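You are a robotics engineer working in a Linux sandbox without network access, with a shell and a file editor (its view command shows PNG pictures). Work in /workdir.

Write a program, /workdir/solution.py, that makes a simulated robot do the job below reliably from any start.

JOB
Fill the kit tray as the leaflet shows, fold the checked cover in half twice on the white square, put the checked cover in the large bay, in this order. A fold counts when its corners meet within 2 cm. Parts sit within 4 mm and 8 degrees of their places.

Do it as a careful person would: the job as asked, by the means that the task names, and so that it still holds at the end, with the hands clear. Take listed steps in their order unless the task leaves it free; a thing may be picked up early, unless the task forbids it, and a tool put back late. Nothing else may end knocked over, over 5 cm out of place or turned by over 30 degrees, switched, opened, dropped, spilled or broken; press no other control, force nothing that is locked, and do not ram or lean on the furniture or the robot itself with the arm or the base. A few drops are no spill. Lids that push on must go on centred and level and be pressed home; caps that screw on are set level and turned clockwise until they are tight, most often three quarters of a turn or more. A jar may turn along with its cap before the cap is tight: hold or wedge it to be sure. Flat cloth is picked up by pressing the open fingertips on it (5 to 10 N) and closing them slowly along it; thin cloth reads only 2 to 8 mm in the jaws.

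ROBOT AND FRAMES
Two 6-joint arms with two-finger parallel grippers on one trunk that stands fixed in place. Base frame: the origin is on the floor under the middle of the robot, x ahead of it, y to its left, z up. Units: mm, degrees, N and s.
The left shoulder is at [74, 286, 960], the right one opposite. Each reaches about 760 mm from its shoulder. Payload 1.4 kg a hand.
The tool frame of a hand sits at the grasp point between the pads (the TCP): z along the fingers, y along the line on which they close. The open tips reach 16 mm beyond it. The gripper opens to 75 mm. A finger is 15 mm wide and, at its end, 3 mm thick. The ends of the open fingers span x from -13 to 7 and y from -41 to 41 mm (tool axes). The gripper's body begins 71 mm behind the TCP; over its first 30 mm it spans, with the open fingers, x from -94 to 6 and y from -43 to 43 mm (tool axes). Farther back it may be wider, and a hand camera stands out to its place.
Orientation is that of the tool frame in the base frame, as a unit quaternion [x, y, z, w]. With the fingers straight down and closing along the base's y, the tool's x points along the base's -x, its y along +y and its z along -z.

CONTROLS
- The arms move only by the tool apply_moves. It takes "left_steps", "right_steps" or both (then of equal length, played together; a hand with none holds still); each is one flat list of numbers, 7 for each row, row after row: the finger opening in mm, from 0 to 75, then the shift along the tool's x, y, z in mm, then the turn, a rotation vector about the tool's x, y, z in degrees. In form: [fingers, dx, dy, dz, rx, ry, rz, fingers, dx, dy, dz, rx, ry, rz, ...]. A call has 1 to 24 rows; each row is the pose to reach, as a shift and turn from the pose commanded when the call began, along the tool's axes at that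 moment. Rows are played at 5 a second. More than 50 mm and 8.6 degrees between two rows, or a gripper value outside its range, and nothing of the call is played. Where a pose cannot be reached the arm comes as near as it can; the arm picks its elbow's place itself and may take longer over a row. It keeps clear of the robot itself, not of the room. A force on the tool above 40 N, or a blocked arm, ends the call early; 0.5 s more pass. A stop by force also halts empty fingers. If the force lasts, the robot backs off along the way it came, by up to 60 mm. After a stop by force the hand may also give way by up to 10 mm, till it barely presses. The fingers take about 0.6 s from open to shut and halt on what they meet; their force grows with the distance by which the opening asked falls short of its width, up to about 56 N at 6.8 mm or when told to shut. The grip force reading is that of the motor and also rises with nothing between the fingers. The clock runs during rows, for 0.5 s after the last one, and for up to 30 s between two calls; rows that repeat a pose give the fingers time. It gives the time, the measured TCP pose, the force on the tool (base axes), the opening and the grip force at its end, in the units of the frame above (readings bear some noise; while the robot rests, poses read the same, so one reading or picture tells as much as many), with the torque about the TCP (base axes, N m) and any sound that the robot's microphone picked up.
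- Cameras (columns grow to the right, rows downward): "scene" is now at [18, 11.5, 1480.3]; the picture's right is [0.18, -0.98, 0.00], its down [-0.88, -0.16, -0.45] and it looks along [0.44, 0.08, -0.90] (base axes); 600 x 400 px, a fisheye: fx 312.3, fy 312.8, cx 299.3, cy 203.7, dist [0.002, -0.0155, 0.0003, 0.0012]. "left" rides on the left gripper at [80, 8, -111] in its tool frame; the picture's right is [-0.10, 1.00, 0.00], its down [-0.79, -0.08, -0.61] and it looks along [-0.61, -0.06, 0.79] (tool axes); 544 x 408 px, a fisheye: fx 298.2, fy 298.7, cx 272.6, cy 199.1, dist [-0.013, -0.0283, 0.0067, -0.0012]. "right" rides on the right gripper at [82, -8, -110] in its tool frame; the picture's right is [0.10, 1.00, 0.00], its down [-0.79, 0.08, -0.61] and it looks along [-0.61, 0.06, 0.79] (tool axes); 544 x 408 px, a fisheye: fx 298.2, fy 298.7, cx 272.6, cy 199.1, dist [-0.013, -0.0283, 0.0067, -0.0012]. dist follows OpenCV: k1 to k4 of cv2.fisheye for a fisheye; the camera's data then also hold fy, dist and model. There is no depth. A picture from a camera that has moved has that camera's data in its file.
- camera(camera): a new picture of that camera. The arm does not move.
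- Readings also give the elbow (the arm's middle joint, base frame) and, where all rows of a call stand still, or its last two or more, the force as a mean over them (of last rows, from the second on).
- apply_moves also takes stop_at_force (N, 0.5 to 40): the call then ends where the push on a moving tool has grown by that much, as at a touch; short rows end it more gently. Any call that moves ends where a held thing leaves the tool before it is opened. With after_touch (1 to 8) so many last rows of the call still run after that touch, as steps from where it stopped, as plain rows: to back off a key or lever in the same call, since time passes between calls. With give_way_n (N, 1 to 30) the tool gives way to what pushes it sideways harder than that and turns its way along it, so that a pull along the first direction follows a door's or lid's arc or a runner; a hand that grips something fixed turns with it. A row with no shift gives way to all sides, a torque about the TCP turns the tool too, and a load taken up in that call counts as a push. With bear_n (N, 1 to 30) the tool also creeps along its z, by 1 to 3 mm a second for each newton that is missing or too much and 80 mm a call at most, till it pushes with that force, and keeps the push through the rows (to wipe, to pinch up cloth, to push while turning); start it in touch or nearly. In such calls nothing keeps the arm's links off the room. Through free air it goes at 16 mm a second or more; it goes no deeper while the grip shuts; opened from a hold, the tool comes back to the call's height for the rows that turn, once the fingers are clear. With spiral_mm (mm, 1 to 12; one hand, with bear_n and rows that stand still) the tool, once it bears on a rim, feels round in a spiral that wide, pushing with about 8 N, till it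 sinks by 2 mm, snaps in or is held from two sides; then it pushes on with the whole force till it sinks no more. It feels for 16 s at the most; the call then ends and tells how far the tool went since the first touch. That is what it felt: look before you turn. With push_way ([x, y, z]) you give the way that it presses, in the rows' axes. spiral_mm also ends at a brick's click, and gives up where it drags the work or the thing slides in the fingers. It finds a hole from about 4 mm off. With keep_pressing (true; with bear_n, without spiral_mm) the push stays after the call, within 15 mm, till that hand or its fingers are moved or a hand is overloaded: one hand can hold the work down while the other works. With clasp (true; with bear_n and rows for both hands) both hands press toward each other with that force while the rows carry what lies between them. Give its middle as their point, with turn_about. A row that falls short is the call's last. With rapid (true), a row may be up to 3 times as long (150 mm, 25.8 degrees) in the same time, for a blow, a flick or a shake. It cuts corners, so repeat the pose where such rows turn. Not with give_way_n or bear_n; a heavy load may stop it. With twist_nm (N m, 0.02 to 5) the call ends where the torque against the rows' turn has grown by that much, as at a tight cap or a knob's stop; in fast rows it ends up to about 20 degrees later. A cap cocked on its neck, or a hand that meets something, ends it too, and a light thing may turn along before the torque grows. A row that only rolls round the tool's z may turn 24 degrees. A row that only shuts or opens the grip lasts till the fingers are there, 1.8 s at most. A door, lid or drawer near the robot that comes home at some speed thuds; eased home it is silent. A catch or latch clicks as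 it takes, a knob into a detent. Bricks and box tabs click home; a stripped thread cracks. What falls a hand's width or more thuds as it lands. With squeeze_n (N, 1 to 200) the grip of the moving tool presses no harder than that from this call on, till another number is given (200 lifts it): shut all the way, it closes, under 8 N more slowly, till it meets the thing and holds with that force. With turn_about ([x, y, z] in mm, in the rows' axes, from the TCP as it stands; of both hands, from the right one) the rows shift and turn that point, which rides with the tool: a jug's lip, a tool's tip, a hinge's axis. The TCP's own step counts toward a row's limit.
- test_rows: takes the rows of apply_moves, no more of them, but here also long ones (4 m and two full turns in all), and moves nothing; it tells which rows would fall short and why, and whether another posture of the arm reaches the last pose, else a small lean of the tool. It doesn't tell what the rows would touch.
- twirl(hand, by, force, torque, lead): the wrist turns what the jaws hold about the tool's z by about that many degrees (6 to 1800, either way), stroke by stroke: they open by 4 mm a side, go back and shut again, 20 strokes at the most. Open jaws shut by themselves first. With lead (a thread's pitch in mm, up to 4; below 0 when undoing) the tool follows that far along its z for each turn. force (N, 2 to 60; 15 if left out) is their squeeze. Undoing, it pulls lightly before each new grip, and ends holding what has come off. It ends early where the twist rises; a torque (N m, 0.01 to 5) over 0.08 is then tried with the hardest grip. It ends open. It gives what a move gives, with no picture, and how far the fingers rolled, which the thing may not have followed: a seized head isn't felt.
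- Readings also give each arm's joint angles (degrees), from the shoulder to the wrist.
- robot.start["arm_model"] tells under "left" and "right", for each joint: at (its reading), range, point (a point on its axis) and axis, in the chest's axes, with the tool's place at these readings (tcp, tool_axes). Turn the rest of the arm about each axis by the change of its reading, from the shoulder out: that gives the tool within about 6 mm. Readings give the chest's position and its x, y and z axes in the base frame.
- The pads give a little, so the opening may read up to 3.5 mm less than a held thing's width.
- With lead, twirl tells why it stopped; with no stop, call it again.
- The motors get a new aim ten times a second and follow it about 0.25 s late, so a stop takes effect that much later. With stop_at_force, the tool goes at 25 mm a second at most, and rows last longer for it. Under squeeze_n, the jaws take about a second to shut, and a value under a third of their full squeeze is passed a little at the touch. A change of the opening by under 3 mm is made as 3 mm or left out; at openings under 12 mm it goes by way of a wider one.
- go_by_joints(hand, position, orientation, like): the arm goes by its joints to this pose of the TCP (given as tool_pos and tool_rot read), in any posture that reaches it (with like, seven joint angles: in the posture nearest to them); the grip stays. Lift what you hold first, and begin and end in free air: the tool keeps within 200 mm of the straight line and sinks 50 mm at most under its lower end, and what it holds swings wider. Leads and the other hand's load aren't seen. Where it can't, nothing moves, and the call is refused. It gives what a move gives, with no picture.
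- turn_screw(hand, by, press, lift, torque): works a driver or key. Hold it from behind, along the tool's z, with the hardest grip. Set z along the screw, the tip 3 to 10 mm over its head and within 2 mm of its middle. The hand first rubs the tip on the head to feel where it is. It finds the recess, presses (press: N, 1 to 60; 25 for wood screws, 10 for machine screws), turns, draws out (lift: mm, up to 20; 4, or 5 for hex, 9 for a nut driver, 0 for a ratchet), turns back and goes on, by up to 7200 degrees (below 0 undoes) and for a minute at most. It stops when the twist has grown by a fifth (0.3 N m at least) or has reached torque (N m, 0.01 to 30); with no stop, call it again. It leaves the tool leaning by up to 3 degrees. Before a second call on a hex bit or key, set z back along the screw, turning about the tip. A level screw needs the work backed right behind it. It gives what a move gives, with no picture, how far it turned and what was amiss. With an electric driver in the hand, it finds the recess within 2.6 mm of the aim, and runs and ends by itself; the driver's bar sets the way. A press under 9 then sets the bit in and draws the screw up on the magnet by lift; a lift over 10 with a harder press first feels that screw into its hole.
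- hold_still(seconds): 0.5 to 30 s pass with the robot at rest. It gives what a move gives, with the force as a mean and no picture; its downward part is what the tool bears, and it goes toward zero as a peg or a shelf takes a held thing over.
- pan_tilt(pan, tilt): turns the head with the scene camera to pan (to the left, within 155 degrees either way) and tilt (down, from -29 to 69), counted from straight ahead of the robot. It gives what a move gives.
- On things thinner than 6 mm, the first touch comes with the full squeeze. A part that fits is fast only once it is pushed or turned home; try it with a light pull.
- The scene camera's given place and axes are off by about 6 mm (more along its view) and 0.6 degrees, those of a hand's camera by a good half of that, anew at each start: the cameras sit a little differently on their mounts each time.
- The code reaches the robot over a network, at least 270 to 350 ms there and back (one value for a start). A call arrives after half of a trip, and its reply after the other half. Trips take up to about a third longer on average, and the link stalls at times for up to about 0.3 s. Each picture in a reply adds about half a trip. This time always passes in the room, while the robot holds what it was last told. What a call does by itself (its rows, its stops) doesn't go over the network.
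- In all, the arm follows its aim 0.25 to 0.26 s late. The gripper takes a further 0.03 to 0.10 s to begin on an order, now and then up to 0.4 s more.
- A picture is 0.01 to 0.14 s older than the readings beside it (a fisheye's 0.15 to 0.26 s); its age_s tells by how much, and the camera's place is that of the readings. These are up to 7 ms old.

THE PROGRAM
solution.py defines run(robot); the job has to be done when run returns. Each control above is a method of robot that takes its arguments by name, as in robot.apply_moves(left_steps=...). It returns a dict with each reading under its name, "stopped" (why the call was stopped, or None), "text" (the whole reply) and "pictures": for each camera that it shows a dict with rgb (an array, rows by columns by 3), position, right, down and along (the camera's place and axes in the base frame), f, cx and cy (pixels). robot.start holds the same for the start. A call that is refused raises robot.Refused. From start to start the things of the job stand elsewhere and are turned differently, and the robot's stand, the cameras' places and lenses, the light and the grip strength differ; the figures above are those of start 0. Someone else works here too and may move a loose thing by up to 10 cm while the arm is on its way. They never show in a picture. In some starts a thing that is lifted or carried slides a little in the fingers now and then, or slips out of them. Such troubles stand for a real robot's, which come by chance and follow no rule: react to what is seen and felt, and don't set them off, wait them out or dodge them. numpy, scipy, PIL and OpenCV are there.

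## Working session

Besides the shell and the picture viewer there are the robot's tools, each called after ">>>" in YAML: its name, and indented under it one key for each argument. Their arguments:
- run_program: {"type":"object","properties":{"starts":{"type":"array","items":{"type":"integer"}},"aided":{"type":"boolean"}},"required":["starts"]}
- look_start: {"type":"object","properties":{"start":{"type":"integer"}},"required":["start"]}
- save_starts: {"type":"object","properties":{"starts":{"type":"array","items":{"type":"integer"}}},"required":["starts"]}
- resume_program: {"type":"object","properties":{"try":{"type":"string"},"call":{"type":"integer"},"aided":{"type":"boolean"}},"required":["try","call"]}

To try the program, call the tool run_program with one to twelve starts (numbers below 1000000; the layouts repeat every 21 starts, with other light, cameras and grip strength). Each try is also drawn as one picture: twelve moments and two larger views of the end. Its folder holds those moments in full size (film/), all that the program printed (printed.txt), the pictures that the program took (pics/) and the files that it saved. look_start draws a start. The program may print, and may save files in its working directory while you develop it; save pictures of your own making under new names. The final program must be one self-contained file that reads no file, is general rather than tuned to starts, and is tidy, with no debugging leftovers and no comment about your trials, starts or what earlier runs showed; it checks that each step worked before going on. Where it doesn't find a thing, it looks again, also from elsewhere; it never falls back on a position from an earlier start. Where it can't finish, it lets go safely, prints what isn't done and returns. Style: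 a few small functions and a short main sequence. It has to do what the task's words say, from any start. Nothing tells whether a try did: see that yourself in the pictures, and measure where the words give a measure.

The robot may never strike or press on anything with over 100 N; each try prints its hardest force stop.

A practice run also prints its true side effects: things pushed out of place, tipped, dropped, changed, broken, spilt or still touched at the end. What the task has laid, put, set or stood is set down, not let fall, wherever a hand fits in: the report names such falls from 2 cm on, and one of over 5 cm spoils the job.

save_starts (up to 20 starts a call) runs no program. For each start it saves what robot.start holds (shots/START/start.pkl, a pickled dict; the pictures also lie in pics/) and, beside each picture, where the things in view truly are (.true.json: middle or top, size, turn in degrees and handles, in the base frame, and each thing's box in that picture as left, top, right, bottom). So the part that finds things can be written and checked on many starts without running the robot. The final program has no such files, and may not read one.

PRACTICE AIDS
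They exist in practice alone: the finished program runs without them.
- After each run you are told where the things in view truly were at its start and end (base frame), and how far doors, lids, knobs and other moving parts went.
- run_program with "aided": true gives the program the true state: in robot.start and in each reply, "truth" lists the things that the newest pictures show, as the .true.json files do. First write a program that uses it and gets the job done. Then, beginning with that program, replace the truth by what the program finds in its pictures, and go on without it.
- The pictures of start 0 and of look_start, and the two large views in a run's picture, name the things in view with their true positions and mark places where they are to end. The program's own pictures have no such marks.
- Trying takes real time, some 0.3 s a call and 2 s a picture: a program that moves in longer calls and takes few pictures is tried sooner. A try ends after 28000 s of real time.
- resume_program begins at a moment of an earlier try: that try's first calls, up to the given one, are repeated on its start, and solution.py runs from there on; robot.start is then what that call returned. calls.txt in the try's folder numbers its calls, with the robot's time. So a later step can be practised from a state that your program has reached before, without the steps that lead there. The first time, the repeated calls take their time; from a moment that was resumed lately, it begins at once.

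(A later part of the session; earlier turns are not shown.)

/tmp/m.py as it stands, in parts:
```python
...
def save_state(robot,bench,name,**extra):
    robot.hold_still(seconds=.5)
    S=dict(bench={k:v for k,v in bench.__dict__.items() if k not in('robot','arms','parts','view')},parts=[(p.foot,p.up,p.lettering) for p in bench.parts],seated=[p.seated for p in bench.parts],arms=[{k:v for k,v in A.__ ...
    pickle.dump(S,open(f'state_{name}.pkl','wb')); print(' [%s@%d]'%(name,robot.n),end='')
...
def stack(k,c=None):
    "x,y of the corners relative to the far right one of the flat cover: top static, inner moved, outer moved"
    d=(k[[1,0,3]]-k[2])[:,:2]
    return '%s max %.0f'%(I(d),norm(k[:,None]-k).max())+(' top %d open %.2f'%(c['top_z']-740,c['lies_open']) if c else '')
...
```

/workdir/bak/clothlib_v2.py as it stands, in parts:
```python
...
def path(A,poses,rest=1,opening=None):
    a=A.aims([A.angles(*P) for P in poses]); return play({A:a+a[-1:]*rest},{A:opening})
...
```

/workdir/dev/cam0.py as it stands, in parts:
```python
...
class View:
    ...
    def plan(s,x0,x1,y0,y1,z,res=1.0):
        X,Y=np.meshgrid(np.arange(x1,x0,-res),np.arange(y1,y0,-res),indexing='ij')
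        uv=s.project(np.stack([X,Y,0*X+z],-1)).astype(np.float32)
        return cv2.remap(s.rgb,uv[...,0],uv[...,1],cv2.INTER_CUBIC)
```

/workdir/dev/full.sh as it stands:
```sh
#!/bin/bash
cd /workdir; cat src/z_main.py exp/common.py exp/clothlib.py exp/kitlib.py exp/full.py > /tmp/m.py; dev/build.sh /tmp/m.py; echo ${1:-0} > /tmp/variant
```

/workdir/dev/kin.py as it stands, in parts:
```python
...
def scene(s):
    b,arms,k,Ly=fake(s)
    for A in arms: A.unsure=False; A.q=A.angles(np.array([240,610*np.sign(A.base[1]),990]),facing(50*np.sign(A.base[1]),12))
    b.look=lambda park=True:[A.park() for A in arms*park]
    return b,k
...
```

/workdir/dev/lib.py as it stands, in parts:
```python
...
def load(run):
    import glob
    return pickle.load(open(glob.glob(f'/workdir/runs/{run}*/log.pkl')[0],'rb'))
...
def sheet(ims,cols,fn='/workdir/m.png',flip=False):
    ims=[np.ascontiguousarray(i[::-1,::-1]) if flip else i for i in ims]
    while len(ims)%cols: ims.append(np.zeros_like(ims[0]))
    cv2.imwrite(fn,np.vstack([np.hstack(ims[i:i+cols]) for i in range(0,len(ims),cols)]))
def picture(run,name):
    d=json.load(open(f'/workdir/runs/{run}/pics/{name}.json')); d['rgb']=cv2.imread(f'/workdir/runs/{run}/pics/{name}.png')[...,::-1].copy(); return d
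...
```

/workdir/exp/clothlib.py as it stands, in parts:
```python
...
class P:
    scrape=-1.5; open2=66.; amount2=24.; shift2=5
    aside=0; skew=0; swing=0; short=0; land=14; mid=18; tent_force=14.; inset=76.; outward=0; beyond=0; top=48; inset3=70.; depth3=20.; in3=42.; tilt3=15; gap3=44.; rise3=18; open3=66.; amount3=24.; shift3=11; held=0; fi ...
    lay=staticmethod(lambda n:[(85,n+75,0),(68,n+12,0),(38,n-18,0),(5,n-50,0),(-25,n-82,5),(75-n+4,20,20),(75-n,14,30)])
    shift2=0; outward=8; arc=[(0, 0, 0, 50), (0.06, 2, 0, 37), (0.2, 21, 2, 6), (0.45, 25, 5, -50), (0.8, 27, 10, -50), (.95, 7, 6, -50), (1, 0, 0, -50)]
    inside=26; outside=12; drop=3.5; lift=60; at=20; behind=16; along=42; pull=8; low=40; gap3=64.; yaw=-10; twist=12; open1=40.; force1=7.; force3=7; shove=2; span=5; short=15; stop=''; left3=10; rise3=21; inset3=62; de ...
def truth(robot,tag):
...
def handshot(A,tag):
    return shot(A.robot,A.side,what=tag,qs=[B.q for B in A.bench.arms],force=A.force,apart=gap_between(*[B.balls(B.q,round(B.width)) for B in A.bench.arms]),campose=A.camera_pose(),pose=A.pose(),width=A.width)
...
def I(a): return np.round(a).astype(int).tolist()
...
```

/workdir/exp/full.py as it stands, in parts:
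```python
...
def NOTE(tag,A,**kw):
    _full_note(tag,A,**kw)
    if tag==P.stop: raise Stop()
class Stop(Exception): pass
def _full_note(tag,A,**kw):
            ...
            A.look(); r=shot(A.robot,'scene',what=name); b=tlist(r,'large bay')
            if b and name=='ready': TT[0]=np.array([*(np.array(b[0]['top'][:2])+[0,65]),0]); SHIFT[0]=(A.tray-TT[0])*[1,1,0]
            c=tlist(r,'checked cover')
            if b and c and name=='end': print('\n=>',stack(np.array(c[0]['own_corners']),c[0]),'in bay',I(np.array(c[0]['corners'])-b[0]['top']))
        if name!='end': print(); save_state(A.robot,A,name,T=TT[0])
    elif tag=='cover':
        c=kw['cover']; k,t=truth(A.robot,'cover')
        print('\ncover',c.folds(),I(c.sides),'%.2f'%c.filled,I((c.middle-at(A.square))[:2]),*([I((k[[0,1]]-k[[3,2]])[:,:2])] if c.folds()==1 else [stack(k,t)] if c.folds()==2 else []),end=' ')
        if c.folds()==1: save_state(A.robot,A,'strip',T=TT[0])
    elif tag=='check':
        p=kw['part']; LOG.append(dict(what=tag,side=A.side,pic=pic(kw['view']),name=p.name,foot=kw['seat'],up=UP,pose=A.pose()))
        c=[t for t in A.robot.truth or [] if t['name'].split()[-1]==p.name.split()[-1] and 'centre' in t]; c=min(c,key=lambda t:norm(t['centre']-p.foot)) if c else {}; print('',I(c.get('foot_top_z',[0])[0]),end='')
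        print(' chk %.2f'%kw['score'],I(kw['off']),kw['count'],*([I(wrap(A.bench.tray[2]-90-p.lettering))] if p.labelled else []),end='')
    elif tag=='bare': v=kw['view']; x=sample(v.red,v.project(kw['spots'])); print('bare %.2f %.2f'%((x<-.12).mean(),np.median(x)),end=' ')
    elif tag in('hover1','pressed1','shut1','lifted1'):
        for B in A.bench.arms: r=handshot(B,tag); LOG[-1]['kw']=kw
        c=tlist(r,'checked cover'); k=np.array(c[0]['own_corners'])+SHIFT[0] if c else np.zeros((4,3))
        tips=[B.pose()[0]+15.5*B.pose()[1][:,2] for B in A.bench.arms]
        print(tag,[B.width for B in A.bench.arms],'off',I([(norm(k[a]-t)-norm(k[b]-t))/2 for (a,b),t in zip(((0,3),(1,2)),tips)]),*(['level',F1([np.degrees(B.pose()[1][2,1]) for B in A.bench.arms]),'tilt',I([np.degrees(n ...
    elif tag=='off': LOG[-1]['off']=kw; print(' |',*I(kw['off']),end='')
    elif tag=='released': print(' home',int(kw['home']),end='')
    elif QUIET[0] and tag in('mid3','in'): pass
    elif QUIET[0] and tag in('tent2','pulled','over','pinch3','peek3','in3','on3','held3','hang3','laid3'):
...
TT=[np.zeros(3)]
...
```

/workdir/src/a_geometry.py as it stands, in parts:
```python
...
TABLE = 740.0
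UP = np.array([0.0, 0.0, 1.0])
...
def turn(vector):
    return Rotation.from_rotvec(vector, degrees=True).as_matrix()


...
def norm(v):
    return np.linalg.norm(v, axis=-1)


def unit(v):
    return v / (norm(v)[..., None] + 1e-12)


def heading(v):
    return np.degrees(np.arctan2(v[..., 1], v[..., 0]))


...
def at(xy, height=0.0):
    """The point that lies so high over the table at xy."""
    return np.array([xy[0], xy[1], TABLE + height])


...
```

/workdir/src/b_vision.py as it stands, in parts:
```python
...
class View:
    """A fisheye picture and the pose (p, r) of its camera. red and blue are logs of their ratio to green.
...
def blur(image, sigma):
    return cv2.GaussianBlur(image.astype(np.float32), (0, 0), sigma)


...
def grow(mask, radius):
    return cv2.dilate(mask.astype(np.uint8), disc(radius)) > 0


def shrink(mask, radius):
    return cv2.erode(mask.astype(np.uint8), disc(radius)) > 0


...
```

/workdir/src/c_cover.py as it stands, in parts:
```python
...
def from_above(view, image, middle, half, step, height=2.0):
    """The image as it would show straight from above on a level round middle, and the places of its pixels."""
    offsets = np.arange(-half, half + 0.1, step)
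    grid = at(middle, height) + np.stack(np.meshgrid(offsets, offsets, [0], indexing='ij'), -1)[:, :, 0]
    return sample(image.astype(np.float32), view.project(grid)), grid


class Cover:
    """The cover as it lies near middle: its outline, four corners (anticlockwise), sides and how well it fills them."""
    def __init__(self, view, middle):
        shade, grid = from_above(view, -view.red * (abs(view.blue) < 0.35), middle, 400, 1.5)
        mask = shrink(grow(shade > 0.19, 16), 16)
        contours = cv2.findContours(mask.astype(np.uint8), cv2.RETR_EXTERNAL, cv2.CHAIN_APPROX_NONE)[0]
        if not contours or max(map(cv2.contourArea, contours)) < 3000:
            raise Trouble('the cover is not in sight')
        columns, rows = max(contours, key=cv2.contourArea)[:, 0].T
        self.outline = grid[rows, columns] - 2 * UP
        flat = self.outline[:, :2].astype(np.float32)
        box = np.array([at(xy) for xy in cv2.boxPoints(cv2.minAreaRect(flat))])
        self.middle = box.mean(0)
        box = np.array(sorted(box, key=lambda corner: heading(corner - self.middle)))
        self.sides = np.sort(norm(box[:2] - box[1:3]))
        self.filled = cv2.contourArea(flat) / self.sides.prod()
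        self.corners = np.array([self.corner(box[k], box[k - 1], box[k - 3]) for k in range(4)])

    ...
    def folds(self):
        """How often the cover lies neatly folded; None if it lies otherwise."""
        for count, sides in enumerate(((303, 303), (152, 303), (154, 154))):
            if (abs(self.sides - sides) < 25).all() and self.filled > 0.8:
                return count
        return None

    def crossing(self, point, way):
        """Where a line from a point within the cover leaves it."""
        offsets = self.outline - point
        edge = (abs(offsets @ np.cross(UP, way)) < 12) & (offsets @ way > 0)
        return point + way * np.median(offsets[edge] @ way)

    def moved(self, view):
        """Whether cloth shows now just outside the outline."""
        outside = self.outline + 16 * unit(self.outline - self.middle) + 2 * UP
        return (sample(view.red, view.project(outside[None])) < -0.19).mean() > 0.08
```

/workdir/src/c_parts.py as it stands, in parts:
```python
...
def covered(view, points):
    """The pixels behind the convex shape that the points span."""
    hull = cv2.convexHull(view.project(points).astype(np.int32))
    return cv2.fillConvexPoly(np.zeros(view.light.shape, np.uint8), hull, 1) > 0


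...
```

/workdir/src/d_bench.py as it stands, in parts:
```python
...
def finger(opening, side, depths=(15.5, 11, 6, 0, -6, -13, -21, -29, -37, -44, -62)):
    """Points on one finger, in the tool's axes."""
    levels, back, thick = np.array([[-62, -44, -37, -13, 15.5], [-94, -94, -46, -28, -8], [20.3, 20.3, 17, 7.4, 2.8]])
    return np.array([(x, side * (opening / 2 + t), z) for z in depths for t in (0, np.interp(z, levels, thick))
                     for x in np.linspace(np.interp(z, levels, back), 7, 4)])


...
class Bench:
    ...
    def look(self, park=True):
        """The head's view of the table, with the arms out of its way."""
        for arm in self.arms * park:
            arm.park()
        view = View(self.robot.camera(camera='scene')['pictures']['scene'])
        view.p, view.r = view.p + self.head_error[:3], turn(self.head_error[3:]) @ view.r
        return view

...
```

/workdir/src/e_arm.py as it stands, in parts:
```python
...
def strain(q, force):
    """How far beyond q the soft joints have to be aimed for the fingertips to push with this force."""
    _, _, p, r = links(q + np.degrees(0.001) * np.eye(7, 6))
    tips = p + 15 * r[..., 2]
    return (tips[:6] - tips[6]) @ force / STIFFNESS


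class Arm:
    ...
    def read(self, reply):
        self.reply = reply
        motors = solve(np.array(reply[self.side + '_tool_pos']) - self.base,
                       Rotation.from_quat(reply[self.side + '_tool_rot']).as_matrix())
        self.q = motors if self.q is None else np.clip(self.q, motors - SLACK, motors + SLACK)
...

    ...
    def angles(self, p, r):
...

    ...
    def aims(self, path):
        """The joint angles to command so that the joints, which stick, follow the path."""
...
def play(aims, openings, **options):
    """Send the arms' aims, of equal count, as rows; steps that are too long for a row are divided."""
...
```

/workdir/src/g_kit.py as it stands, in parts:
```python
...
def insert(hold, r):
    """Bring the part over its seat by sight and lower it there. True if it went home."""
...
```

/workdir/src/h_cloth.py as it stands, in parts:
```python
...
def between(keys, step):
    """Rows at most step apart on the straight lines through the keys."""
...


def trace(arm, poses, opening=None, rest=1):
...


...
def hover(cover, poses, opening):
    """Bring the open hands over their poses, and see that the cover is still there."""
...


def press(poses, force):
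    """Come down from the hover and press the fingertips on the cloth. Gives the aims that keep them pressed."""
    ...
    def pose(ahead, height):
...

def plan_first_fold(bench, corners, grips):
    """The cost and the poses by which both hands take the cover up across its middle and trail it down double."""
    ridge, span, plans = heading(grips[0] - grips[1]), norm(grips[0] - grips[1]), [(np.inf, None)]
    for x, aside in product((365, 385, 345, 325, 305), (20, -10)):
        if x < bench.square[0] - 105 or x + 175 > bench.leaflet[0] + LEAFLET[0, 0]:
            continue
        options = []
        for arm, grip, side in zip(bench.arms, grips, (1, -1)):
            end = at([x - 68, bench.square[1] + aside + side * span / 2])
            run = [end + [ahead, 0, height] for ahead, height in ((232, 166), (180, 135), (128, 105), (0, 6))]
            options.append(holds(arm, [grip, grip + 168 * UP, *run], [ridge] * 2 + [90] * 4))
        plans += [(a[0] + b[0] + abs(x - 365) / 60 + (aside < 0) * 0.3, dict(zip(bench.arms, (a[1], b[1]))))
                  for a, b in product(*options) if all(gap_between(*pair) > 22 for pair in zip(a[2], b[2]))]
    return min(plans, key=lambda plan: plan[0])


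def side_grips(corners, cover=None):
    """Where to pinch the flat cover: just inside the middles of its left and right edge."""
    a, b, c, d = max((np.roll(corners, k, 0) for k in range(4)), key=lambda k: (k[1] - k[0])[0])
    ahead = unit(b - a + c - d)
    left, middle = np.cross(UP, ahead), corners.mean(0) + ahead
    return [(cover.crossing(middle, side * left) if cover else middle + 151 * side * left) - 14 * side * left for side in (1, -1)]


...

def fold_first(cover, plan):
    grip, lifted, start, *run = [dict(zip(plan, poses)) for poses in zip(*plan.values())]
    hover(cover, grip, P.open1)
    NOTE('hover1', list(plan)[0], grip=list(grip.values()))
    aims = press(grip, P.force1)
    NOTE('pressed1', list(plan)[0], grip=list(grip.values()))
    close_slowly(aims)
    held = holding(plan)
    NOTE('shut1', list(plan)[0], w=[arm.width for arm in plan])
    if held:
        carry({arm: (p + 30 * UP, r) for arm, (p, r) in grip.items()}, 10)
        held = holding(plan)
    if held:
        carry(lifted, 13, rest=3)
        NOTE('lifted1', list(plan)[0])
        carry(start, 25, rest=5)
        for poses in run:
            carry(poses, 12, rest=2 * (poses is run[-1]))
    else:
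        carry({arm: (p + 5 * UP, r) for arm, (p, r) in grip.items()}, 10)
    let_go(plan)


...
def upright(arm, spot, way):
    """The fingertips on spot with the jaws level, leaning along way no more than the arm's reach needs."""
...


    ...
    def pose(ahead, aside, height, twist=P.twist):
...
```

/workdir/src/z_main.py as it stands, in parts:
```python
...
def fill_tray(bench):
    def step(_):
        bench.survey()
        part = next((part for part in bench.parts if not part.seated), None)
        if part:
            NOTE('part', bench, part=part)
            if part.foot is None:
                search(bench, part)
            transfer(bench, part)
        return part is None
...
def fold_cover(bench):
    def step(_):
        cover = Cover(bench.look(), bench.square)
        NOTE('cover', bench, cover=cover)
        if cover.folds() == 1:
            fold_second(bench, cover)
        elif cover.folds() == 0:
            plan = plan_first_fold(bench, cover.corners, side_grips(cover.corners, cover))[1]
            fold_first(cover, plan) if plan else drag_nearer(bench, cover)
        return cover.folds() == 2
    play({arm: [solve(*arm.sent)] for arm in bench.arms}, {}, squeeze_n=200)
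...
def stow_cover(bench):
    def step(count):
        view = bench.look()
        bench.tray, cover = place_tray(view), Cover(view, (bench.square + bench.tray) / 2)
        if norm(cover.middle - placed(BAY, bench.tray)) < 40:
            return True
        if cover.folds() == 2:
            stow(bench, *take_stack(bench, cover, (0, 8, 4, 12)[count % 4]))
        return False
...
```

View /workdir/m.png

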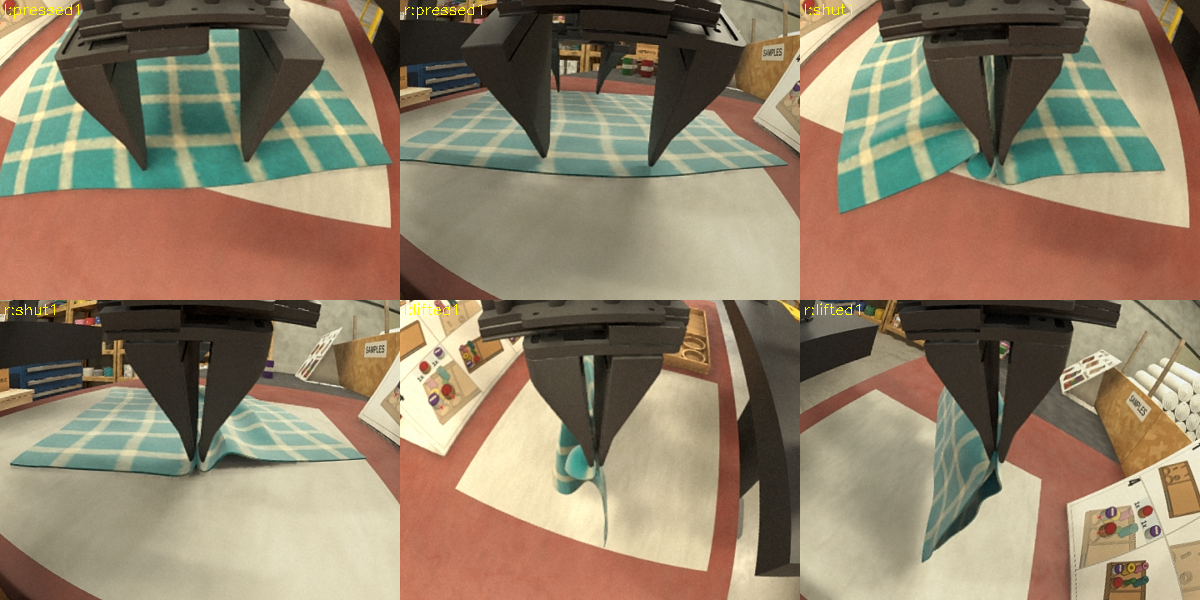

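```bash
cd /workdir; cat dev/lib.py | head -40; ls shots | tr '\n' ' '; grep -l plan_first_fold dev/*.py; cat dev/kin.py | head -60
```

```text
import glob,pickle,sys,time,json
for _f in sorted(glob.glob('/workdir/src/[a-y]_*.py')): exec(compile(open(_f).read(),_f,'exec'))
np.set_printoptions(precision=2,suppress=True,linewidth=200)
def NOTE(*a,**k): pass
def load(run):
    import glob
    return pickle.load(open(glob.glob(f'/workdir/runs/{run}*/log.pkl')[0],'rb'))
def draw(view,pts,col=(0,255,0),im=None,k=2):
    if im is None: im=cv2.resize(view.rgb.astype(np.uint8)[...,::-1],None,fx=k,fy=k,interpolation=cv2.INTER_CUBIC)
    for u in np.reshape(pts,(-1,2)): cv2.circle(im,tuple(int(round(c)) for c in ((u+.5)*k-.5)*4),3,col,-1,cv2.LINE_AA,2)
    return im
def sheet(ims,cols,fn='/workdir/m.png',flip=False):
    ims=[np.ascontiguousarray(i[::-1,::-1]) if flip else i for i in ims]
    while len(ims)%cols: ims.append(np.zeros_like(ims[0]))
    cv2.imwrite(fn,np.vstack([np.hstack(ims[i:i+cols]) for i in range(0,len(ims),cols)]))
def picture(run,name):
    d=json.load(open(f'/workdir/runs/{run}/pics/{name}.json')); d['rgb']=cv2.imread(f'/workdir/runs/{run}/pics/{name}.png')[...,::-1].copy(); return d
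class FakeRobot:
    def __init__(s): s.start=pickle.load(open('/workdir/shots/0/start.pkl','rb'))
class FakePart:
    def __init__(s,xy,r,h): s.a=(*xy,*xy,r,h)
    def post(s): return s.a
def fake(s,filled=True):
    from layouts import layout
    Ly=layout(s); rb=FakeRobot(); b=Bench(rb)
    b.square=np.array([*[t for t in Ly if t['name']=='white square'][0]['top'][:2],0.]); b.tray=b.square+[-60,-365,0]
    lf=[t for t in Ly if t['name']=='leaflet']; b.leaflet=np.array([*lf[0]['centre'][:2],lf[0]['yaw']+90]) if lf else b.square+[330,-90,0]
    if filled: 
        for p in b.parts: p.foot=b.seat(p)
    arms=[Arm(rb,x,b) for x in('left','right')]
    for A in arms: A.errors=A.errors*0
    return b,arms,np.array([t for t in Ly if t['name']=='checked cover'][0]['own_corners']),Ly
0 1 10 11 12 13 14 15 16 17 18 19 2 3 4 5 6 7 8 9 dev/kin.py
dev/t29.py
dev/t34.py
"kinematic dry run of the cloth moves"
import sys,inspect; sys.path.insert(0,'dev')
exec(open('/workdir/exp/clothlib.py').read().split('def truth')[0])
import lib; from lib import *
G=lib.__dict__; G['P']=P
REC={}
def fplay(aims,openings,**o):
    names=[x.function for x in inspect.stack()[1:8]]; tag=next((n for n in names if n not in('follow','move','trace','settle','play','fplay','carry','travel')),'?')+('/t' if 'travel' in names else '')
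    n=len(next(iter(aims.values())))
    for k in range(n):
        for A,rows in aims.items():
            op=openings.get(A)
            if op is not None: A.opening=float(op[min(k,len(op)-1)] if np.ndim(op) else op)
            A.q=np.array(rows[k]); A.width=max(3.,A.opening); A.sent=links(A.q)[2:]
        for A in aims:
            b=A.balls(A.q,round(A.opening)); b=b[b[:,2]-b[:,3]>TABLE+9]
            posts=b.copy(); O=[B for B in A.bench.arms if B is not A][0]
            lim=np.minimum(A.q-LOWEST,HIGHEST-A.q); x,y,z,rad=A.balls(A.q,true=False).T
            body=(np.minimum(np.max([x-172,z-862,abs(y)-465],0),np.hypot(x-60,abs(y)-300)-60)-rad).min()
            R=REC.setdefault(A.side[0]+':'+tag,[99,0,99,99,99,0])
            if lim.min()<R[0]: R[0],R[1]=lim.min(),lim.argmin()+1
            room=min(A.bench.clearance(b[b[:,1]<A.bench.tray[1]+200]) if (b[:,1]<A.bench.tray[1]+200).any() else 99,A.bench.clearance(b[b[:,0]>A.bench.leaflet[0]-130]) if (b[:,0]>A.bench.leaflet[0]-130).any() else 99)
            R[2]=min(R[2],room); R[3]=min(R[3],gap_between(A.balls(A.q,round(A.opening)),O.balls(O.q,round(O.opening)))); R[4]=min(R[4],body); R[5]=max(R[5],abs(A.q[4]))
    for A in aims: A.reply=dict(stopped=None)
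    return dict(stopped=None)
G['play']=fplay; Arm.friction=lambda s,q,w:0*q; Arm.reset_aim=lambda s:None; G['strain']=lambda q,f:0*q
class Poly(Cover):
    def __init__(s,middle,hx,hy,yaw=0):
        s.corners=placed(rectangle(hx,hy),[*middle[:2],yaw])[::-1]; s.outline=border(s.corners,1.5)[:,0]; s.middle=at(middle); s.sides=np.sort([2*hx,2*hy]); s.filled=1
def report(tag,keep=lambda k,R:R[0]<0 or R[2]<8 or R[3]<8 or R[4]<0):
    print(tag,'; '.join('%s lim %.0f(j%d) room %.0f apart %.0f body %.0f side %.0f'%(k,*R) for k,R in REC.items() if keep(k,R))); REC.clear()
def scene(s):
    b,arms,k,Ly=fake(s)
    for A in arms: A.unsure=False; A.q=A.angles(np.array([240,610*np.sign(A.base[1]),990]),facing(50*np.sign(A.base[1]),12))
    b.look=lambda park=True:[A.park() for A in arms*park]
    return b,k
if __name__=='__main__':
  for s in eval(sys.argv[1]):
    b,k=scene(s); cost,plan=plan_first_fold(b,k*[1,1,0]+TABLE*UP,side_grips(k*[1,1,0]+TABLE*UP))
    print('==',s,b.square[:2],'leaflet',b.leaflet[:2],'cost %.1f'%cost)
    if not plan: continue
    fold_first(b,plan); b.look(); report(' f1')
    mid=np.mean([v[-1][0] for v in plan.values()],0)+[68,0,0]; strip=Poly(mid,75,152)
    pull=max(0,b.square[1]-45-(mid[1]-152)); G['Cover']=lambda *a:Poly(mid+[0,pull,0],75,152)
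    fold_second(b,strip); b.look(); report(' f2 mid %s'%mid[:2].round())
    stow(b,Poly(mid+[0,pull-76,0],76,76)); b.look(); report(' stow')
```

```bash
cd /workdir; cat > dev/p1.py <<'E'
import sys; sys.path.insert(0,'dev')
from kin import *
for s in range(20):
    b,k=scene(s); k=k*[1,1,0]+TABLE*UP; g=side_grips(k); cost,plan=plan_first_fold(b,k,g)
    ridge=heading(g[0]-g[1])
    o='%2d sq %s off %s yaw %3.0f cost %.1f '%(s,b.square[:2].astype(int),(k.mean(0)-at(b.square))[:2].astype(int),ridge-90,cost)
    if plan:
        for A,v in plan.items():
            r=v[0][1]; o+=' | tilt %2.0f skew %3.0f reach %3.0f q %s'%(np.degrees(np.arccos(-r[2,2])),(heading(r[:,1])-90-ridge+90)%180-90,norm((v[0][0]-A.base)[:2]),A.angles(*v[0])[2:].astype(int))
    print(o)
E
python3 dev/p1.py
```

```text
 0 sq [435 140] off [16  6] yaw -14 cost 0.4  | tilt  0 skew   0 reach 427 q [85 44  0 72] | tilt  0 skew   0 reach 476 q [47 63  0 31]
 1 sq [435 190] off [26 10] yaw   2 cost 1.1  | tilt  0 skew   0 reach 400 q [96 38  0 79] | tilt 16 skew   0 reach 546 q [28 62 12 48]
 2 sq [385 290] off [-27  31] yaw -10 cost 2.1  | tilt  0 skew   0 reach 359 q [102  36   0  48] | tilt 20 skew   0 reach 560 q [40 48  6 18]
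 3 sq [385 240] off [12 49] yaw  23 cost 4.2  | tilt  0 skew   0 reach 307 q [125  25   0  82] | tilt 40 skew -12 reach 605 q [27 46 32 50]
 4 sq [485 290] off [23 20] yaw   8 cost inf 
 5 sq [435 140] off [13 50] yaw  14 cost 1.3  | tilt  0 skew  -0 reach 358 q [112  31   0  92] | tilt 24 skew  -0 reach 553 q [31 61 21 64]
 6 sq [435 190] off [-22  10] yaw  -3 cost 0.7  | tilt  0 skew   0 reach 361 q [107  33   0  74] | tilt  4 skew   0 reach 504 q [36 65  2 38]
 7 sq [385 240] off [29 17] yaw  -4 cost 1.4  | tilt  0 skew   0 reach 377 q [100  37   0  65] | tilt 16 skew   0 reach 546 q [34 57  9 34]
 8 sq [385 240] off [25  0] yaw  10 cost 1.7  | tilt  0 skew   0 reach 335 q [116  29   0  79] | tilt 20 skew   0 reach 554 q [29 60 16 52]
 9 sq [435 140] off [-10  29] yaw   3 cost 0.4  | tilt  0 skew   0 reach 357 q [111  31   0  85] | tilt  0 skew   0 reach 501 q [31 71  0 48]
10 sq [385 240] off [-36  18] yaw   7 cost 1.2  | tilt  0 skew   0 reach 288 q [127  24   0  70] | tilt 12 skew   0 reach 525 q [40 58  8 41]
11 sq [335 240] off [ 9 48] yaw   7 cost 1.7  | tilt  0 skew   0 reach 297 q [123  26   0  64] | tilt 16 skew   0 reach 545 q [33 58 10 39]
12 sq [385 290] off [-13  25] yaw -16 cost 2.1  | tilt  0 skew   0 reach 380 q [95 39  0 46] | tilt 20 skew  -0 reach 558 q [42 46  4 13]
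13 sq [385 140] off [ 9 58] yaw  16 cost 0.5  | tilt  0 skew   0 reach 299 q [129  23   0  92] | tilt  8 skew   0 reach 526 q [27 69  6 59]
14 sq [385 240] off [-27   2] yaw   2 cost 1.0  | tilt  0 skew   0 reach 305 q [122  26   0  68] | tilt  4 skew   0 reach 507 q [32 67  2 35]
15 sq [385 240] off [30 25] yaw -12 cost 1.4  | tilt  0 skew   0 reach 398 q [91 41  0 58] | tilt 16 skew   0 reach 544 q [39 53  6 24]
16 sq [385 190] off [-19  21] yaw  11 cost 1.3  | tilt  0 skew -12 reach 284 q [128  24   0  71] | tilt  0 skew   0 reach 503 q [27 73  0 49]
17 sq [385 140] off [-39   8] yaw  -1 cost 0.4  | tilt  0 skew   0 reach 289 q [129  23   0  83] | tilt  0 skew   0 reach 422 q [78 47  0 38]
18 sq [385 190] off [18 12] yaw  17 cost 1.1  | tilt  0 skew   0 reach 307 q [126  24   0  91] | tilt 16 skew   0 reach 535 q [37 61 14 61]
19 sq [385 240] off [-4 22] yaw  -8 cost 1.2  | tilt  0 skew   0 reach 355 q [106  34   0  59] | tilt 12 skew   0 reach 526 q [41 56  5 26]
```

```bash
cd /workdir; cat > dev/p2.py <<'E'
import sys; sys.path.insert(0,'dev')
from lib import *
run=sys.argv[1]; Lg=load(run); S=pickle.load(open(glob.glob(f'/workdir/runs/{sys.argv[2]}*/state_ready.pkl')[0],'rb'))
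he=S['bench']['head_error']; sq=S['bench']['square']
l=[l for l in Lg if l.get('what')=='cover'][int(sys.argv[3]) if len(sys.argv)>3 else 0]; v=View(l['pic']); v.p,v.r=v.p+he[:3],turn(he[3:])@v.r
c=Cover(v,sq); ims=[]
for l in [l for l in Lg if l.get('what') in('hover1','pressed1')][-4:]:
    h=View(l['pic']); h.p,h.r=l['campose']; g=l['kw']['grip'][l['side']=='right']; tip=l['pose'][0]+15.5*l['pose'][1][:,2]
    a,grid=from_above(h,h.rgb[...,0],g[0],170,1.); b,_=from_above(v,v.rgb[...,0],g[0],170,1.)
    im=np.stack([b,a,a],-1).clip(0,255).astype(np.uint8)[::-1,::-1]
    from scipy.signal import fftconvolve
    def hp(x): return (ndimage.gaussian_filter(x,2)-ndimage.gaussian_filter(x,9))
    w=(norm((grid-tip)[...,:2])<90)&(ndimage.minimum_filter(a,9)>45)
    A,B=hp(a)*w,hp(b); cc=fftconvolve(B,A[::-1,::-1],'same')[170-14:170+15,170-14:170+15]
    print(l['side'],l['what'],np.array(np.unravel_index(cc.argmax(),cc.shape))-14,'tip-goal',(tip-g[0]-15.5*g[1][:,2]).round(1))
    ims.append(np.ascontiguousarray(im))
sheet(ims,4)
E
python3 dev/p2.py 143 126_start3; grep -n "^TRAY_HALF\|^LEAFLET\|^WALL_TOP\|^BAY" src/*.py
```

```text
left hover1 [1 0] tip-goal [-3.2 -1.7 53.4]
right hover1 [-6  2] tip-goal [-7.8  2.5 54.4]
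left pressed1 [ 1 -1] tip-goal [-1.  -1.6  0.2]
right pressed1 [ -2 -10] tip-goal [-1.1 -5.7 -6.6]
src/b_vision.py:162:TRAY_HALF = np.array([100.0, 163.0])
src/b_vision.py:163:WALL_TOP, CUP_TOP, PEG_TOP, FLOOR = 26.0, 19.0, 36.0, 5.0
src/b_vision.py:168:BAY = np.array([0.0, -65.0, 0.0])
src/b_vision.py:217:LEAFLET = np.array([[-96.0, -210, 0], [-96, 210, 0], [58, 210, 265], [58, -210, 265]])
```

View /workdir/m.png

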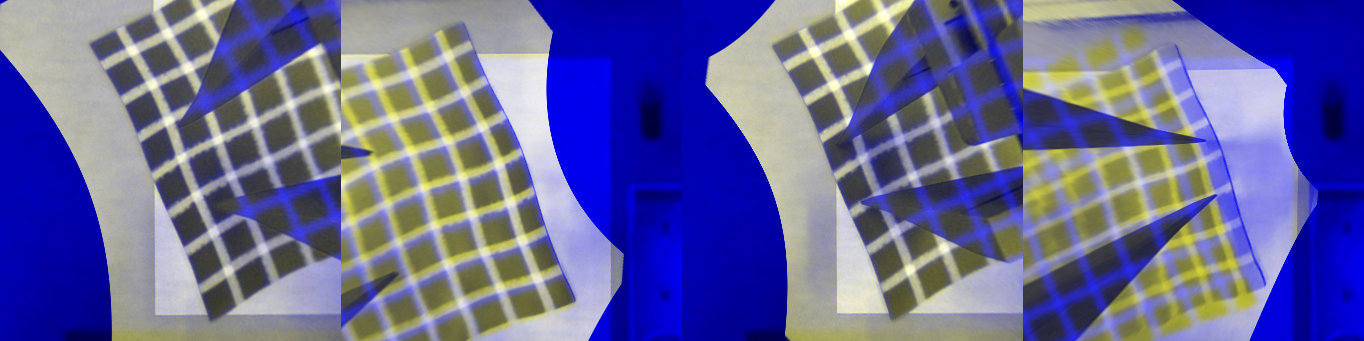

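```bash
cd /workdir; cp -r src bak/src_0130; sed -n 1,75p src/b_vision.py; python3 - <<'E'
s=open('src/c_cover.py').read()
s=s.replace('''        self.outline = grid[rows, columns] - 2 * UP
''','''        self.view, self.outline = view, grid[rows, columns] - 2 * UP
''')
s=s.replace('''    def moved(self, view):''','''    def offset(self, view, spot):
        """How far from their place a hand's view shows the checks round spot."""
        def checks(view, half):
            shade = from_above(view, view.rgb[..., 0], spot, half, 1.0)[0]
            clear = shrink(from_above(view, view.clear, spot, half, 1.0)[0] > 0.9, 6)
            return (ndimage.gaussian_filter(shade, 2) - ndimage.gaussian_filter(shade, 9)) * clear
        scores = cv2.matchTemplate(checks(self.view, 84), checks(view, 70), cv2.TM_CCORR)
        return np.append(14.0 - np.array(np.unravel_index(scores.argmax(), scores.shape)), 0)

    def moved(self, view):''')
open('src/c_cover.py','w').write(s)
s=open('src/h_cloth.py').read()
a=s.index('def side_grips'); b=s.index('def fold_first')
s=s[:a]+'''def side_grips(cover):
    """Where to pinch the flat cover: just inside the middles of its left and right edge."""
    a, b, c, d = max((np.roll(cover.corners, k, 0) for k in range(4)), key=lambda k: (k[1] - k[0])[0])
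    left = unit(c + d - a - b)
    return [cover.crossing(middle - 40 * out, out) - 14 * out for middle, out in (((c + d) / 2, left), ((a + b) / 2, -left))]


def drag_nearer(bench, cover):
    """Draw the flat cover by its near right corner toward the right arm, as far as the white square goes."""
    arm, corner = bench.arms[1], min(cover.corners, key=lambda corner: corner[0] + corner[1])
    shift = at([min(bench.square[0] - 150, 290), bench.square[1] - 160]) - corner
    spot = corner + 40 * unit(cover.middle - corner)
    p, r = upright(arm, spot, unit(spot - arm.base))
    hover(cover, {arm: (p, r)}, 0.0)
    press({arm: (p, r)}, 5.0)
    path = [arm.angles(spot, r) for spot in between([p, p + shift], 6)]
    play({arm: [aim + strain(q, -5 * UP + 2 * unit(shift)) for aim, q in zip(arm.aims(path), path)]}, {})
    NOTE('dragged', arm)
    trace(arm, [(arm.pose()[0] + height * UP, r) for height in (0, 3, 8, 20, 45, 80)])


'''+s[b:]
s=s.replace("def plan_first_fold(bench, corners, grips):","def plan_first_fold(bench, grips):")
s=s.replace('''    NOTE('hover1', list(plan)[0], grip=list(grip.values()))
''','''    NOTE('hover1', list(plan)[0], grip=list(grip.values()))
    grip = {arm: (p + cover.offset(arm.look(), p + 15.5 * r[:, 2]), r) for arm, (p, r) in grip.items()}
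    NOTE('offset', None, d=[grip[arm][0] - plan[arm][0][0] for arm in plan])
''')
open('src/h_cloth.py','w').write(s)
s=open('src/z_main.py').read()
s=s.replace('''    def step(_):
        cover = Cover(bench.look(), bench.square)''','''    def step(count):
        cover = Cover(bench.look(), bench.square)''')
s=s.replace('''            plan = plan_first_fold(bench, cover.corners, side_grips(cover.corners, cover))[1]
            fold_first(cover, plan) if plan else drag_nearer(bench, cover)
''','''            cost, plan = plan_first_fold(bench, side_grips(cover))
            NOTE('cost', None, cost=cost)
            if not plan or cost > 3 and count == 0:
                drag_nearer(bench, cover)
            else:
                fold_first(cover, plan)
''')
open('src/z_main.py','w').write(s)
s=open('exp/full.py').read()
s=s.replace("    elif tag=='bare':","    elif tag=='offset': print('offset',I(np.array(kw['d'])[:,:2]),end=' ')\n    elif tag=='cost': print('cost %.1f'%kw['cost'],end=' ')\n    elif tag=='dragged': handshot(A,tag)\n    elif tag=='bare':",1)
s=s.replace("""    elif tag in('hover1','pressed1','shut1','lifted1'):""","""    elif tag in('hover1','lifted1'): pass
    elif tag in('hover1','pressed1','shut1','lifted1'):""")
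s=s.replace("        if c.folds()==1: save_state(A.robot,A,'strip',T=TT[0])","        if c.folds()==1: save_state(A.robot,A,'strip',T=TT[0])\n        if c.folds()==1 and P.stop=='strip': raise Stop()")
open('exp/full.py','w').write(s)
s=open('exp/clothlib.py').read()
s=s.replace("open1=40.; force1=7.","open1=48.; force1=10.")
open('exp/clothlib.py','w').write(s)
E
echo "[('126_start3','ready',3,{'stop':'strip'}),('126_start5','ready',3,{'stop':'strip'}),('126_start7','ready',3,{'stop':'strip'})]" > /tmp/resume; dev/full.sh
```

```text
# ---------------------------------------------------------------- pictures

class View:
    """A fisheye picture and the pose (p, r) of its camera. red and blue are logs of their ratio to green.

    clear marks the pixels that neither the picture's border nor the camera's own gripper spoils."""

    def __init__(self, picture):
        self.rgb = np.asarray(picture['rgb'], np.float32)
        self.p = np.array(picture['position'], float)
        self.r = Rotation.from_matrix(np.array([picture[k] for k in ('right', 'down', 'along')]).T).as_matrix()
        self.focal = np.array([picture['f'], picture['fy']])
        self.centre = np.array([picture['cx'], picture['cy']])
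        self.dist = np.array(picture['dist'])
        self.soft = cv2.GaussianBlur(self.rgb, (0, 0), 0.7)
        red, green, blue = np.moveaxis(np.log(self.soft + 6), 2, 0)
        self.red, self.blue, self.light = red - green, blue - green, self.soft.max(2)
        self.clear = np.pad(np.ones(np.subtract(green.shape, 6), bool), 3)

    def stretch(self, angle):
        s, k = angle * angle, self.dist
        return 1 + s * (k[0] + s * (k[1] + s * (k[2] + s * k[3])))

    def pixels(self, points):
        """Where points in the camera's own axes show."""
        off = np.hypot(points[..., 0], points[..., 1]) + 1e-9
        angle = np.minimum(np.arctan2(off, points[..., 2]), 1.4)
        return points[..., :2] * (angle * self.stretch(angle) / off)[..., None] * self.focal + self.centre

    def own(self, points):
        return (np.asarray(points, float) - self.p) @ self.r

    def project(self, points):
        return self.pixels(self.own(points))

    def rays(self, pixels):
        m = (np.asarray(pixels, float) - self.centre) / self.focal
        angle = off = norm(m) + 1e-9
        for _ in range(6):
            angle = off / self.stretch(angle)
        return np.concatenate([m * (np.sin(angle) / off)[..., None], np.cos(angle)[..., None]], -1) @ self.r.T

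    def on_level(self, pixels, height):
        rays = self.rays(pixels)
        return self.p + rays * ((TABLE + height - self.p[2]) / rays[..., 2])[..., None]


def sample(image, pixels):
    """The image at the pixels; zero outside it."""
    flat = pixels.astype(np.float32).reshape(-1, pixels.shape[-2], 2)
    return cv2.remap(image, flat, None, cv2.INTER_LINEAR).reshape(pixels.shape[:-1] + image.shape[2:])


def blur(image, sigma):
    return cv2.GaussianBlur(image.astype(np.float32), (0, 0), sigma)


def disc(radius):
    return cv2.getStructuringElement(cv2.MORPH_ELLIPSE, (2 * radius + 1, 2 * radius + 1))


def grow(mask, radius):
    return cv2.dilate(mask.astype(np.uint8), disc(radius)) > 0


def shrink(mask, radius):
    return cv2.erode(mask.astype(np.uint8), disc(radius)) > 0


def dark(view):
    """The robot's own dark grey, and the black corners of the picture."""
    rgb = blur(view.rgb, 1.2)
    top = rgb.max(2)
1971 solution.py
```

>>> resume_program:
  try: "126_start3"
  call: 56
  aided: true

```text
start 3: the program ran to its end; ended at 232 s after 48 calls; force stops 0; side effects: none; picture: runs/144_start3/film.png
truly, at the start (base frame, mm): thread spool middle [481.0, -314.0, 768.0], turned 117.0 degrees; thread spool middle [351.0, -341.0, 768.0], turned -93.0 degrees; braid reel middle [497.0, -222.0, 760.0], turned -147.0 degrees; needle tube middle [494.0, 17.0, 769.0], turned -82.0 degrees; button tin middle [566.0, -44.0, 760.0], turned 125.0 degrees; pincushion middle [588.0, -196.0, 763.0], turned -35.0 degrees; checked cover middle [403.0, 288.0, 741.0], its own corners [[196.0, 367.0, 741.0], [320.0, 92.0, 742.0], [599.0, 211.0, 741.0], [475.0, 487.0, 741.0]], 100% lying open; white square top [385.0, 240.0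, 740.0], turned -90.0 degrees; large bay top [325.0, -190.0, 745.0], turned -90.0 degrees; kit tray middle [325.0, -125.0, 758.0], turned -90.0 degrees; leaflet middle [727.0, 176.0, 873.0], turned -88.0 degrees
truly, at the end (base frame, mm): thread spool middle [481.0, -314.0, 768.0], turned 117.0 degrees; thread spool middle [351.0, -341.0, 768.0], turned -93.0 degrees; braid reel middle [497.0, -222.0, 760.0], turned -147.0 degrees; needle tube middle [494.0, 17.0, 769.0], turned -82.0 degrees; button tin middle [566.0, -44.0, 760.0], turned 125.0 degrees; pincushion middle [588.0, -196.0, 763.0], turned -35.0 degrees; checked cover middle [364.0, 266.0, 742.0], its own corners [[429.0, 433.0, 742.0], [449.0, 131.0, 741.0], [426.0, 108.0, 741.0], [436.0, 409.0, 741.0]], 54% lying open; white square top [385.0, 240.0, 740.0], turned -90.0 degrees; large bay top [325.0, -190.0, 745.0], turned -90.0 degrees
{'stop': 'strip'}

cover 0 [303, 311] 0.91 [17, 46] cost 3.7 ## 11 fold_cover>keep_trying>step>drag_nearer>play  ["d as far as the arm can: row 15 (row 15: the arm would meet the robot's body; short by 8.0 mm and 0.0 degrees)"]

cover 0 [304, 307] 0.93 [-22, 9] cost 1.6 offset [[-2, 0], [13, -10]] pressed1 [48.0, 48.2] off [0, 7] level -0.0 0.3 tilt [0, 8] yaw [-66, -258] shut1 [2.7, 2.0] off [1, 13] 
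cover 1 [147, 318] 0.86 [-15, 27] [[-7, 24], [23, 23]]  [strip@48]
```

```bash
cd /workdir; cat > dev/p2.py <<'E'
import sys; sys.path.insert(0,'dev')
from lib import *
run=sys.argv[1]; Lg=load(run); S=pickle.load(open(glob.glob(f'/workdir/runs/{sys.argv[2]}*/state_ready.pkl')[0],'rb'))
he=S['bench']['head_error']; sq=S['bench']['square']
l=[l for l in Lg if l.get('what')=='cover'][int(sys.argv[3]) if len(sys.argv)>3 else 0]; v=View(l['pic']); v.p,v.r=v.p+he[:3],turn(he[3:])@v.r
c=Cover(v,sq); ims=[]
for l in [l for l in Lg if l.get('what') in('hover1','pressed1','shut1')][-6:]:
    h=View(l['pic']); h.p,h.r=l['campose']; p,r=l['pose']; tip=p+15.5*r[:,2]
    for side in (1, -1): h.clear &= ~grow(covered(h, p + finger(l['width'] + 1.5, side, (15.5, -13, -37)) @ r.T), 2)
    a,grid=from_above(h,h.rgb[...,0],tip,170,1.); b,_=from_above(v,v.rgb[...,0],tip,170,1.)
    im=np.stack([b,a,a],-1).clip(0,255).astype(np.uint8)[::-1,::-1]
    print(l['side'],l['what'],c.offset(h,tip))
    ims.append(np.ascontiguousarray(im))
sheet(ims,4)
E
python3 dev/p2.py 144 126_start3 1; ls runs/144_start3/pics; cat runs/144_start3/calls.txt | head -40 | tr '\n' ';'
```

```text
left pressed1 [-1.  1.  0.]
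right pressed1 [ 4. -5.  0.]
left shut1 [14. 10.  0.]
right shut1 [14. -1.  0.]
077_scene.json
077_scene.png
078_scene.json
078_scene.png
082_scene.json
082_scene.png
090_right.json
090_right.png
095_scene.json
095_scene.png
096_scene.json
096_scene.png
101_scene.json
101_scene.png
102_left.json
102_left.png
103_right.json
103_right.png
111_left.json
111_left.png
112_right.json
112_right.png
115_left.json
115_left.png
116_right.json
116_right.png
130_scene.json
130_scene.png
131_scene.json
131_scene.png
1 0.9 s go_by_joints;2 2.0 s go_by_joints;3 7.6 s apply_moves;4 10.4 s apply_moves;5 11.9 s pan_tilt;6 13.7 s hold_still;7 14.0 s camera;8 20.3 s apply_moves;9 21.7 s apply_moves;10 22.0 s camera;11 25.2 s apply_moves;12 25.6 s camera;13 29.3 s apply_moves;14 29.6 s camera;15 33.6 s apply_moves;16 33.9 s camera;17 37.0 s apply_moves;18 37.3 s camera;19 40.4 s apply_moves;20 40.7 s camera;21 46.8 s apply_moves;22 52.2 s apply_moves;23 52.5 s camera;24 55.9 s apply_moves;25 56.2 s camera;26 59.3 s apply_moves;27 59.6 s camera;28 66.3 s apply_moves;29 68.1 s apply_moves;30 68.4 s camera;31 74.4 s apply_moves;32 76.5 s apply_moves;33 76.8 s camera;34 80.0 s apply_moves;35 80.2 s camera;36 83.0 s apply_moves;37 83.3 s camera;38 87.3 s apply_moves;39 87.7 s camera;40 90.3 s apply_moves;
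```

View /workdir/m.png

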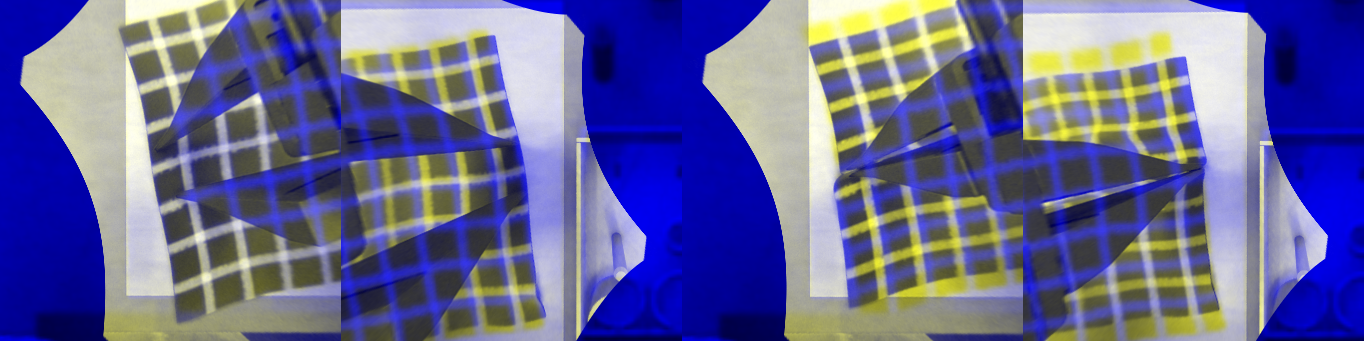

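```bash
cd /workdir; python3 - <<'E'
s=open('src/c_cover.py').read()
a=s.index('        def checks'); b=s.index('        scores = cv2')
s=s[:a]+'''        def checks(view, half):
            shade = from_above(view, view.red, spot, half, 1.0)[0]
            clear = shrink(from_above(view, view.clear, spot, half, 1.0)[0] > 0.9, 3)
            fine, broad = (blur(shade * clear, sigma) / (blur(clear, sigma) + 1e-6) for sigma in (1.5, 9))
            return (fine - broad) * clear
'''+s[b:]
open('src/c_cover.py','w').write(s)
E
cat > dev/p3.py <<'E'
import sys; sys.path.insert(0,'dev')
from lib import *
S=pickle.load(open(glob.glob(f'/workdir/runs/126_start3/state_ready.pkl')[0],'rb'))
he=S['bench']['head_error']; sq=S['bench']['square']; ims=[]
def one(c,h,p,r,w,spot,tag):
    for side in (1, -1): h.clear &= ~grow(covered(h, p + finger(w + 1.5, side, (15.5, -13, -37)) @ r.T), 2)
    print(tag,c.offset(h,spot))
    a,grid=from_above(h,h.rgb[...,0]*h.clear,spot,100,1.); b,_=from_above(c.view,c.view.rgb[...,0],spot,100,1.)
    ims.append(np.ascontiguousarray(np.stack([b,a,a],-1).clip(0,255).astype(np.uint8)[::-1,::-1]))
for run in('141','142','143','144'):
    n=0
    for l in load(run):
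        if l.get('what')=='cover':
            v=View(l['pic']); v.p,v.r=v.p+he[:3],turn(he[3:])@v.r; c=Cover(v,sq); n+=1
        if l.get('what')=='hover1' and n<3:
            h=View(l['pic']); h.p,h.r=l['campose']; g=l['kw']['grip'][l['side']=='right']
            one(c,h,*l['pose'],l['width'],g[0]+15.5*g[1][:,2],run+l['side'])
        if l.get('what')=='pressed1' and run=='144':
            h0=View(l['pic']); h=View(picture('144_start3',{'left':'102_left','right':'103_right'}[l['side']])); cp,cr=l['campose']
            R=cr@h0.r.T; h.p,h.r=cp+R@(h.p-h0.p),R@h.r; M=h.r@cr.T; p,r=l['pose']
            one(c,h,h.p+M@(p-cp),M@r,48,p+15.5*r[:,2]-([13,-10,0] if l['side']=='right' else np.zeros(3)),run+l['side'])
sheet(ims,6)
E
python3 dev/p3.py
```

```text
141left [-2.  1.  0.]
141right [ 8. -3.  0.]
141left [-3.  0.  0.]
141right [ 7. -3.  0.]
142left [-1.  1.  0.]
142right [ 8. -6.  0.]
142left [-1.  1.  0.]
142right [12.  0.  0.]
143left [-1.  1.  0.]
143right [ 6. -2.  0.]
144left [ 1. -1.  0.]
144right [10.  9.  0.]
```

View /workdir/m.png

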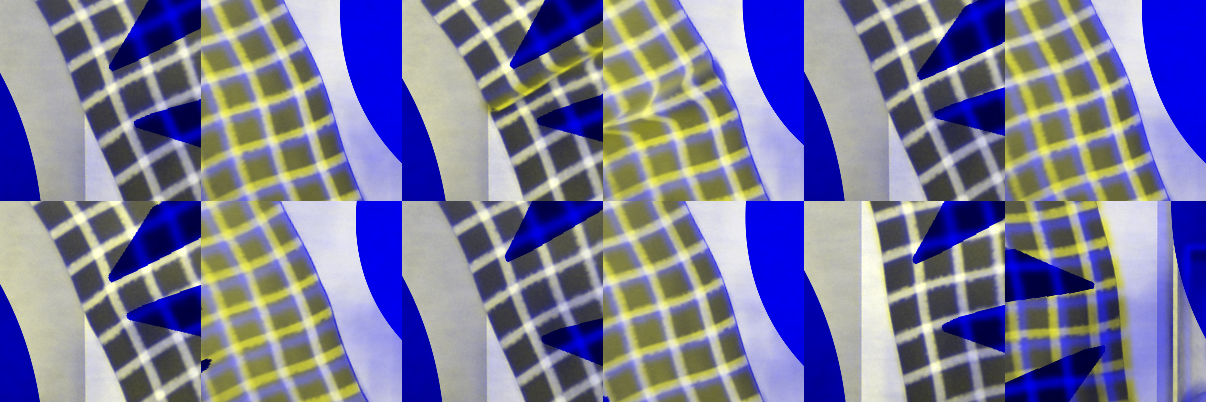

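```bash
cd /workdir; python3 - <<'E'
s=open('src/h_cloth.py').read()
s=s.replace("    grip = {arm: (p + cover.offset(arm.look(), p + 15.5 * r[:, 2]), r) for arm, (p, r) in grip.items()}\n",
"    grip = {arm: (p + cover.offset(arm.look(), p + 15.5 * r[:, 2]) @ r[:, 1] * r[:, 1], r) for arm, (p, r) in grip.items()}\n")
s=s.replace("out) - 14 * out for middle","out) - P.inset1 * out for middle")
s=s.replace("bench.square[1] - 160]) - corner","bench.square[1] - 160]) - corner").replace("at([min(bench.square[0] - 150, 290),","at([np.clip(bench.square[0] - 150, 255, 290),")
open('src/h_cloth.py','w').write(s)
s=open('exp/clothlib.py').read()
s=s.replace("open1=48.;","inset1=19; open1=48.;")
open('exp/clothlib.py','w').write(s)
s=open('exp/full.py').read()
s=s.replace("    elif tag in('hover1','lifted1'): pass\n","    elif tag in('lifted1',): pass\n")
open('exp/full.py','w').write(s)
E
dev/full.sh
```

```text
1972 solution.py
```

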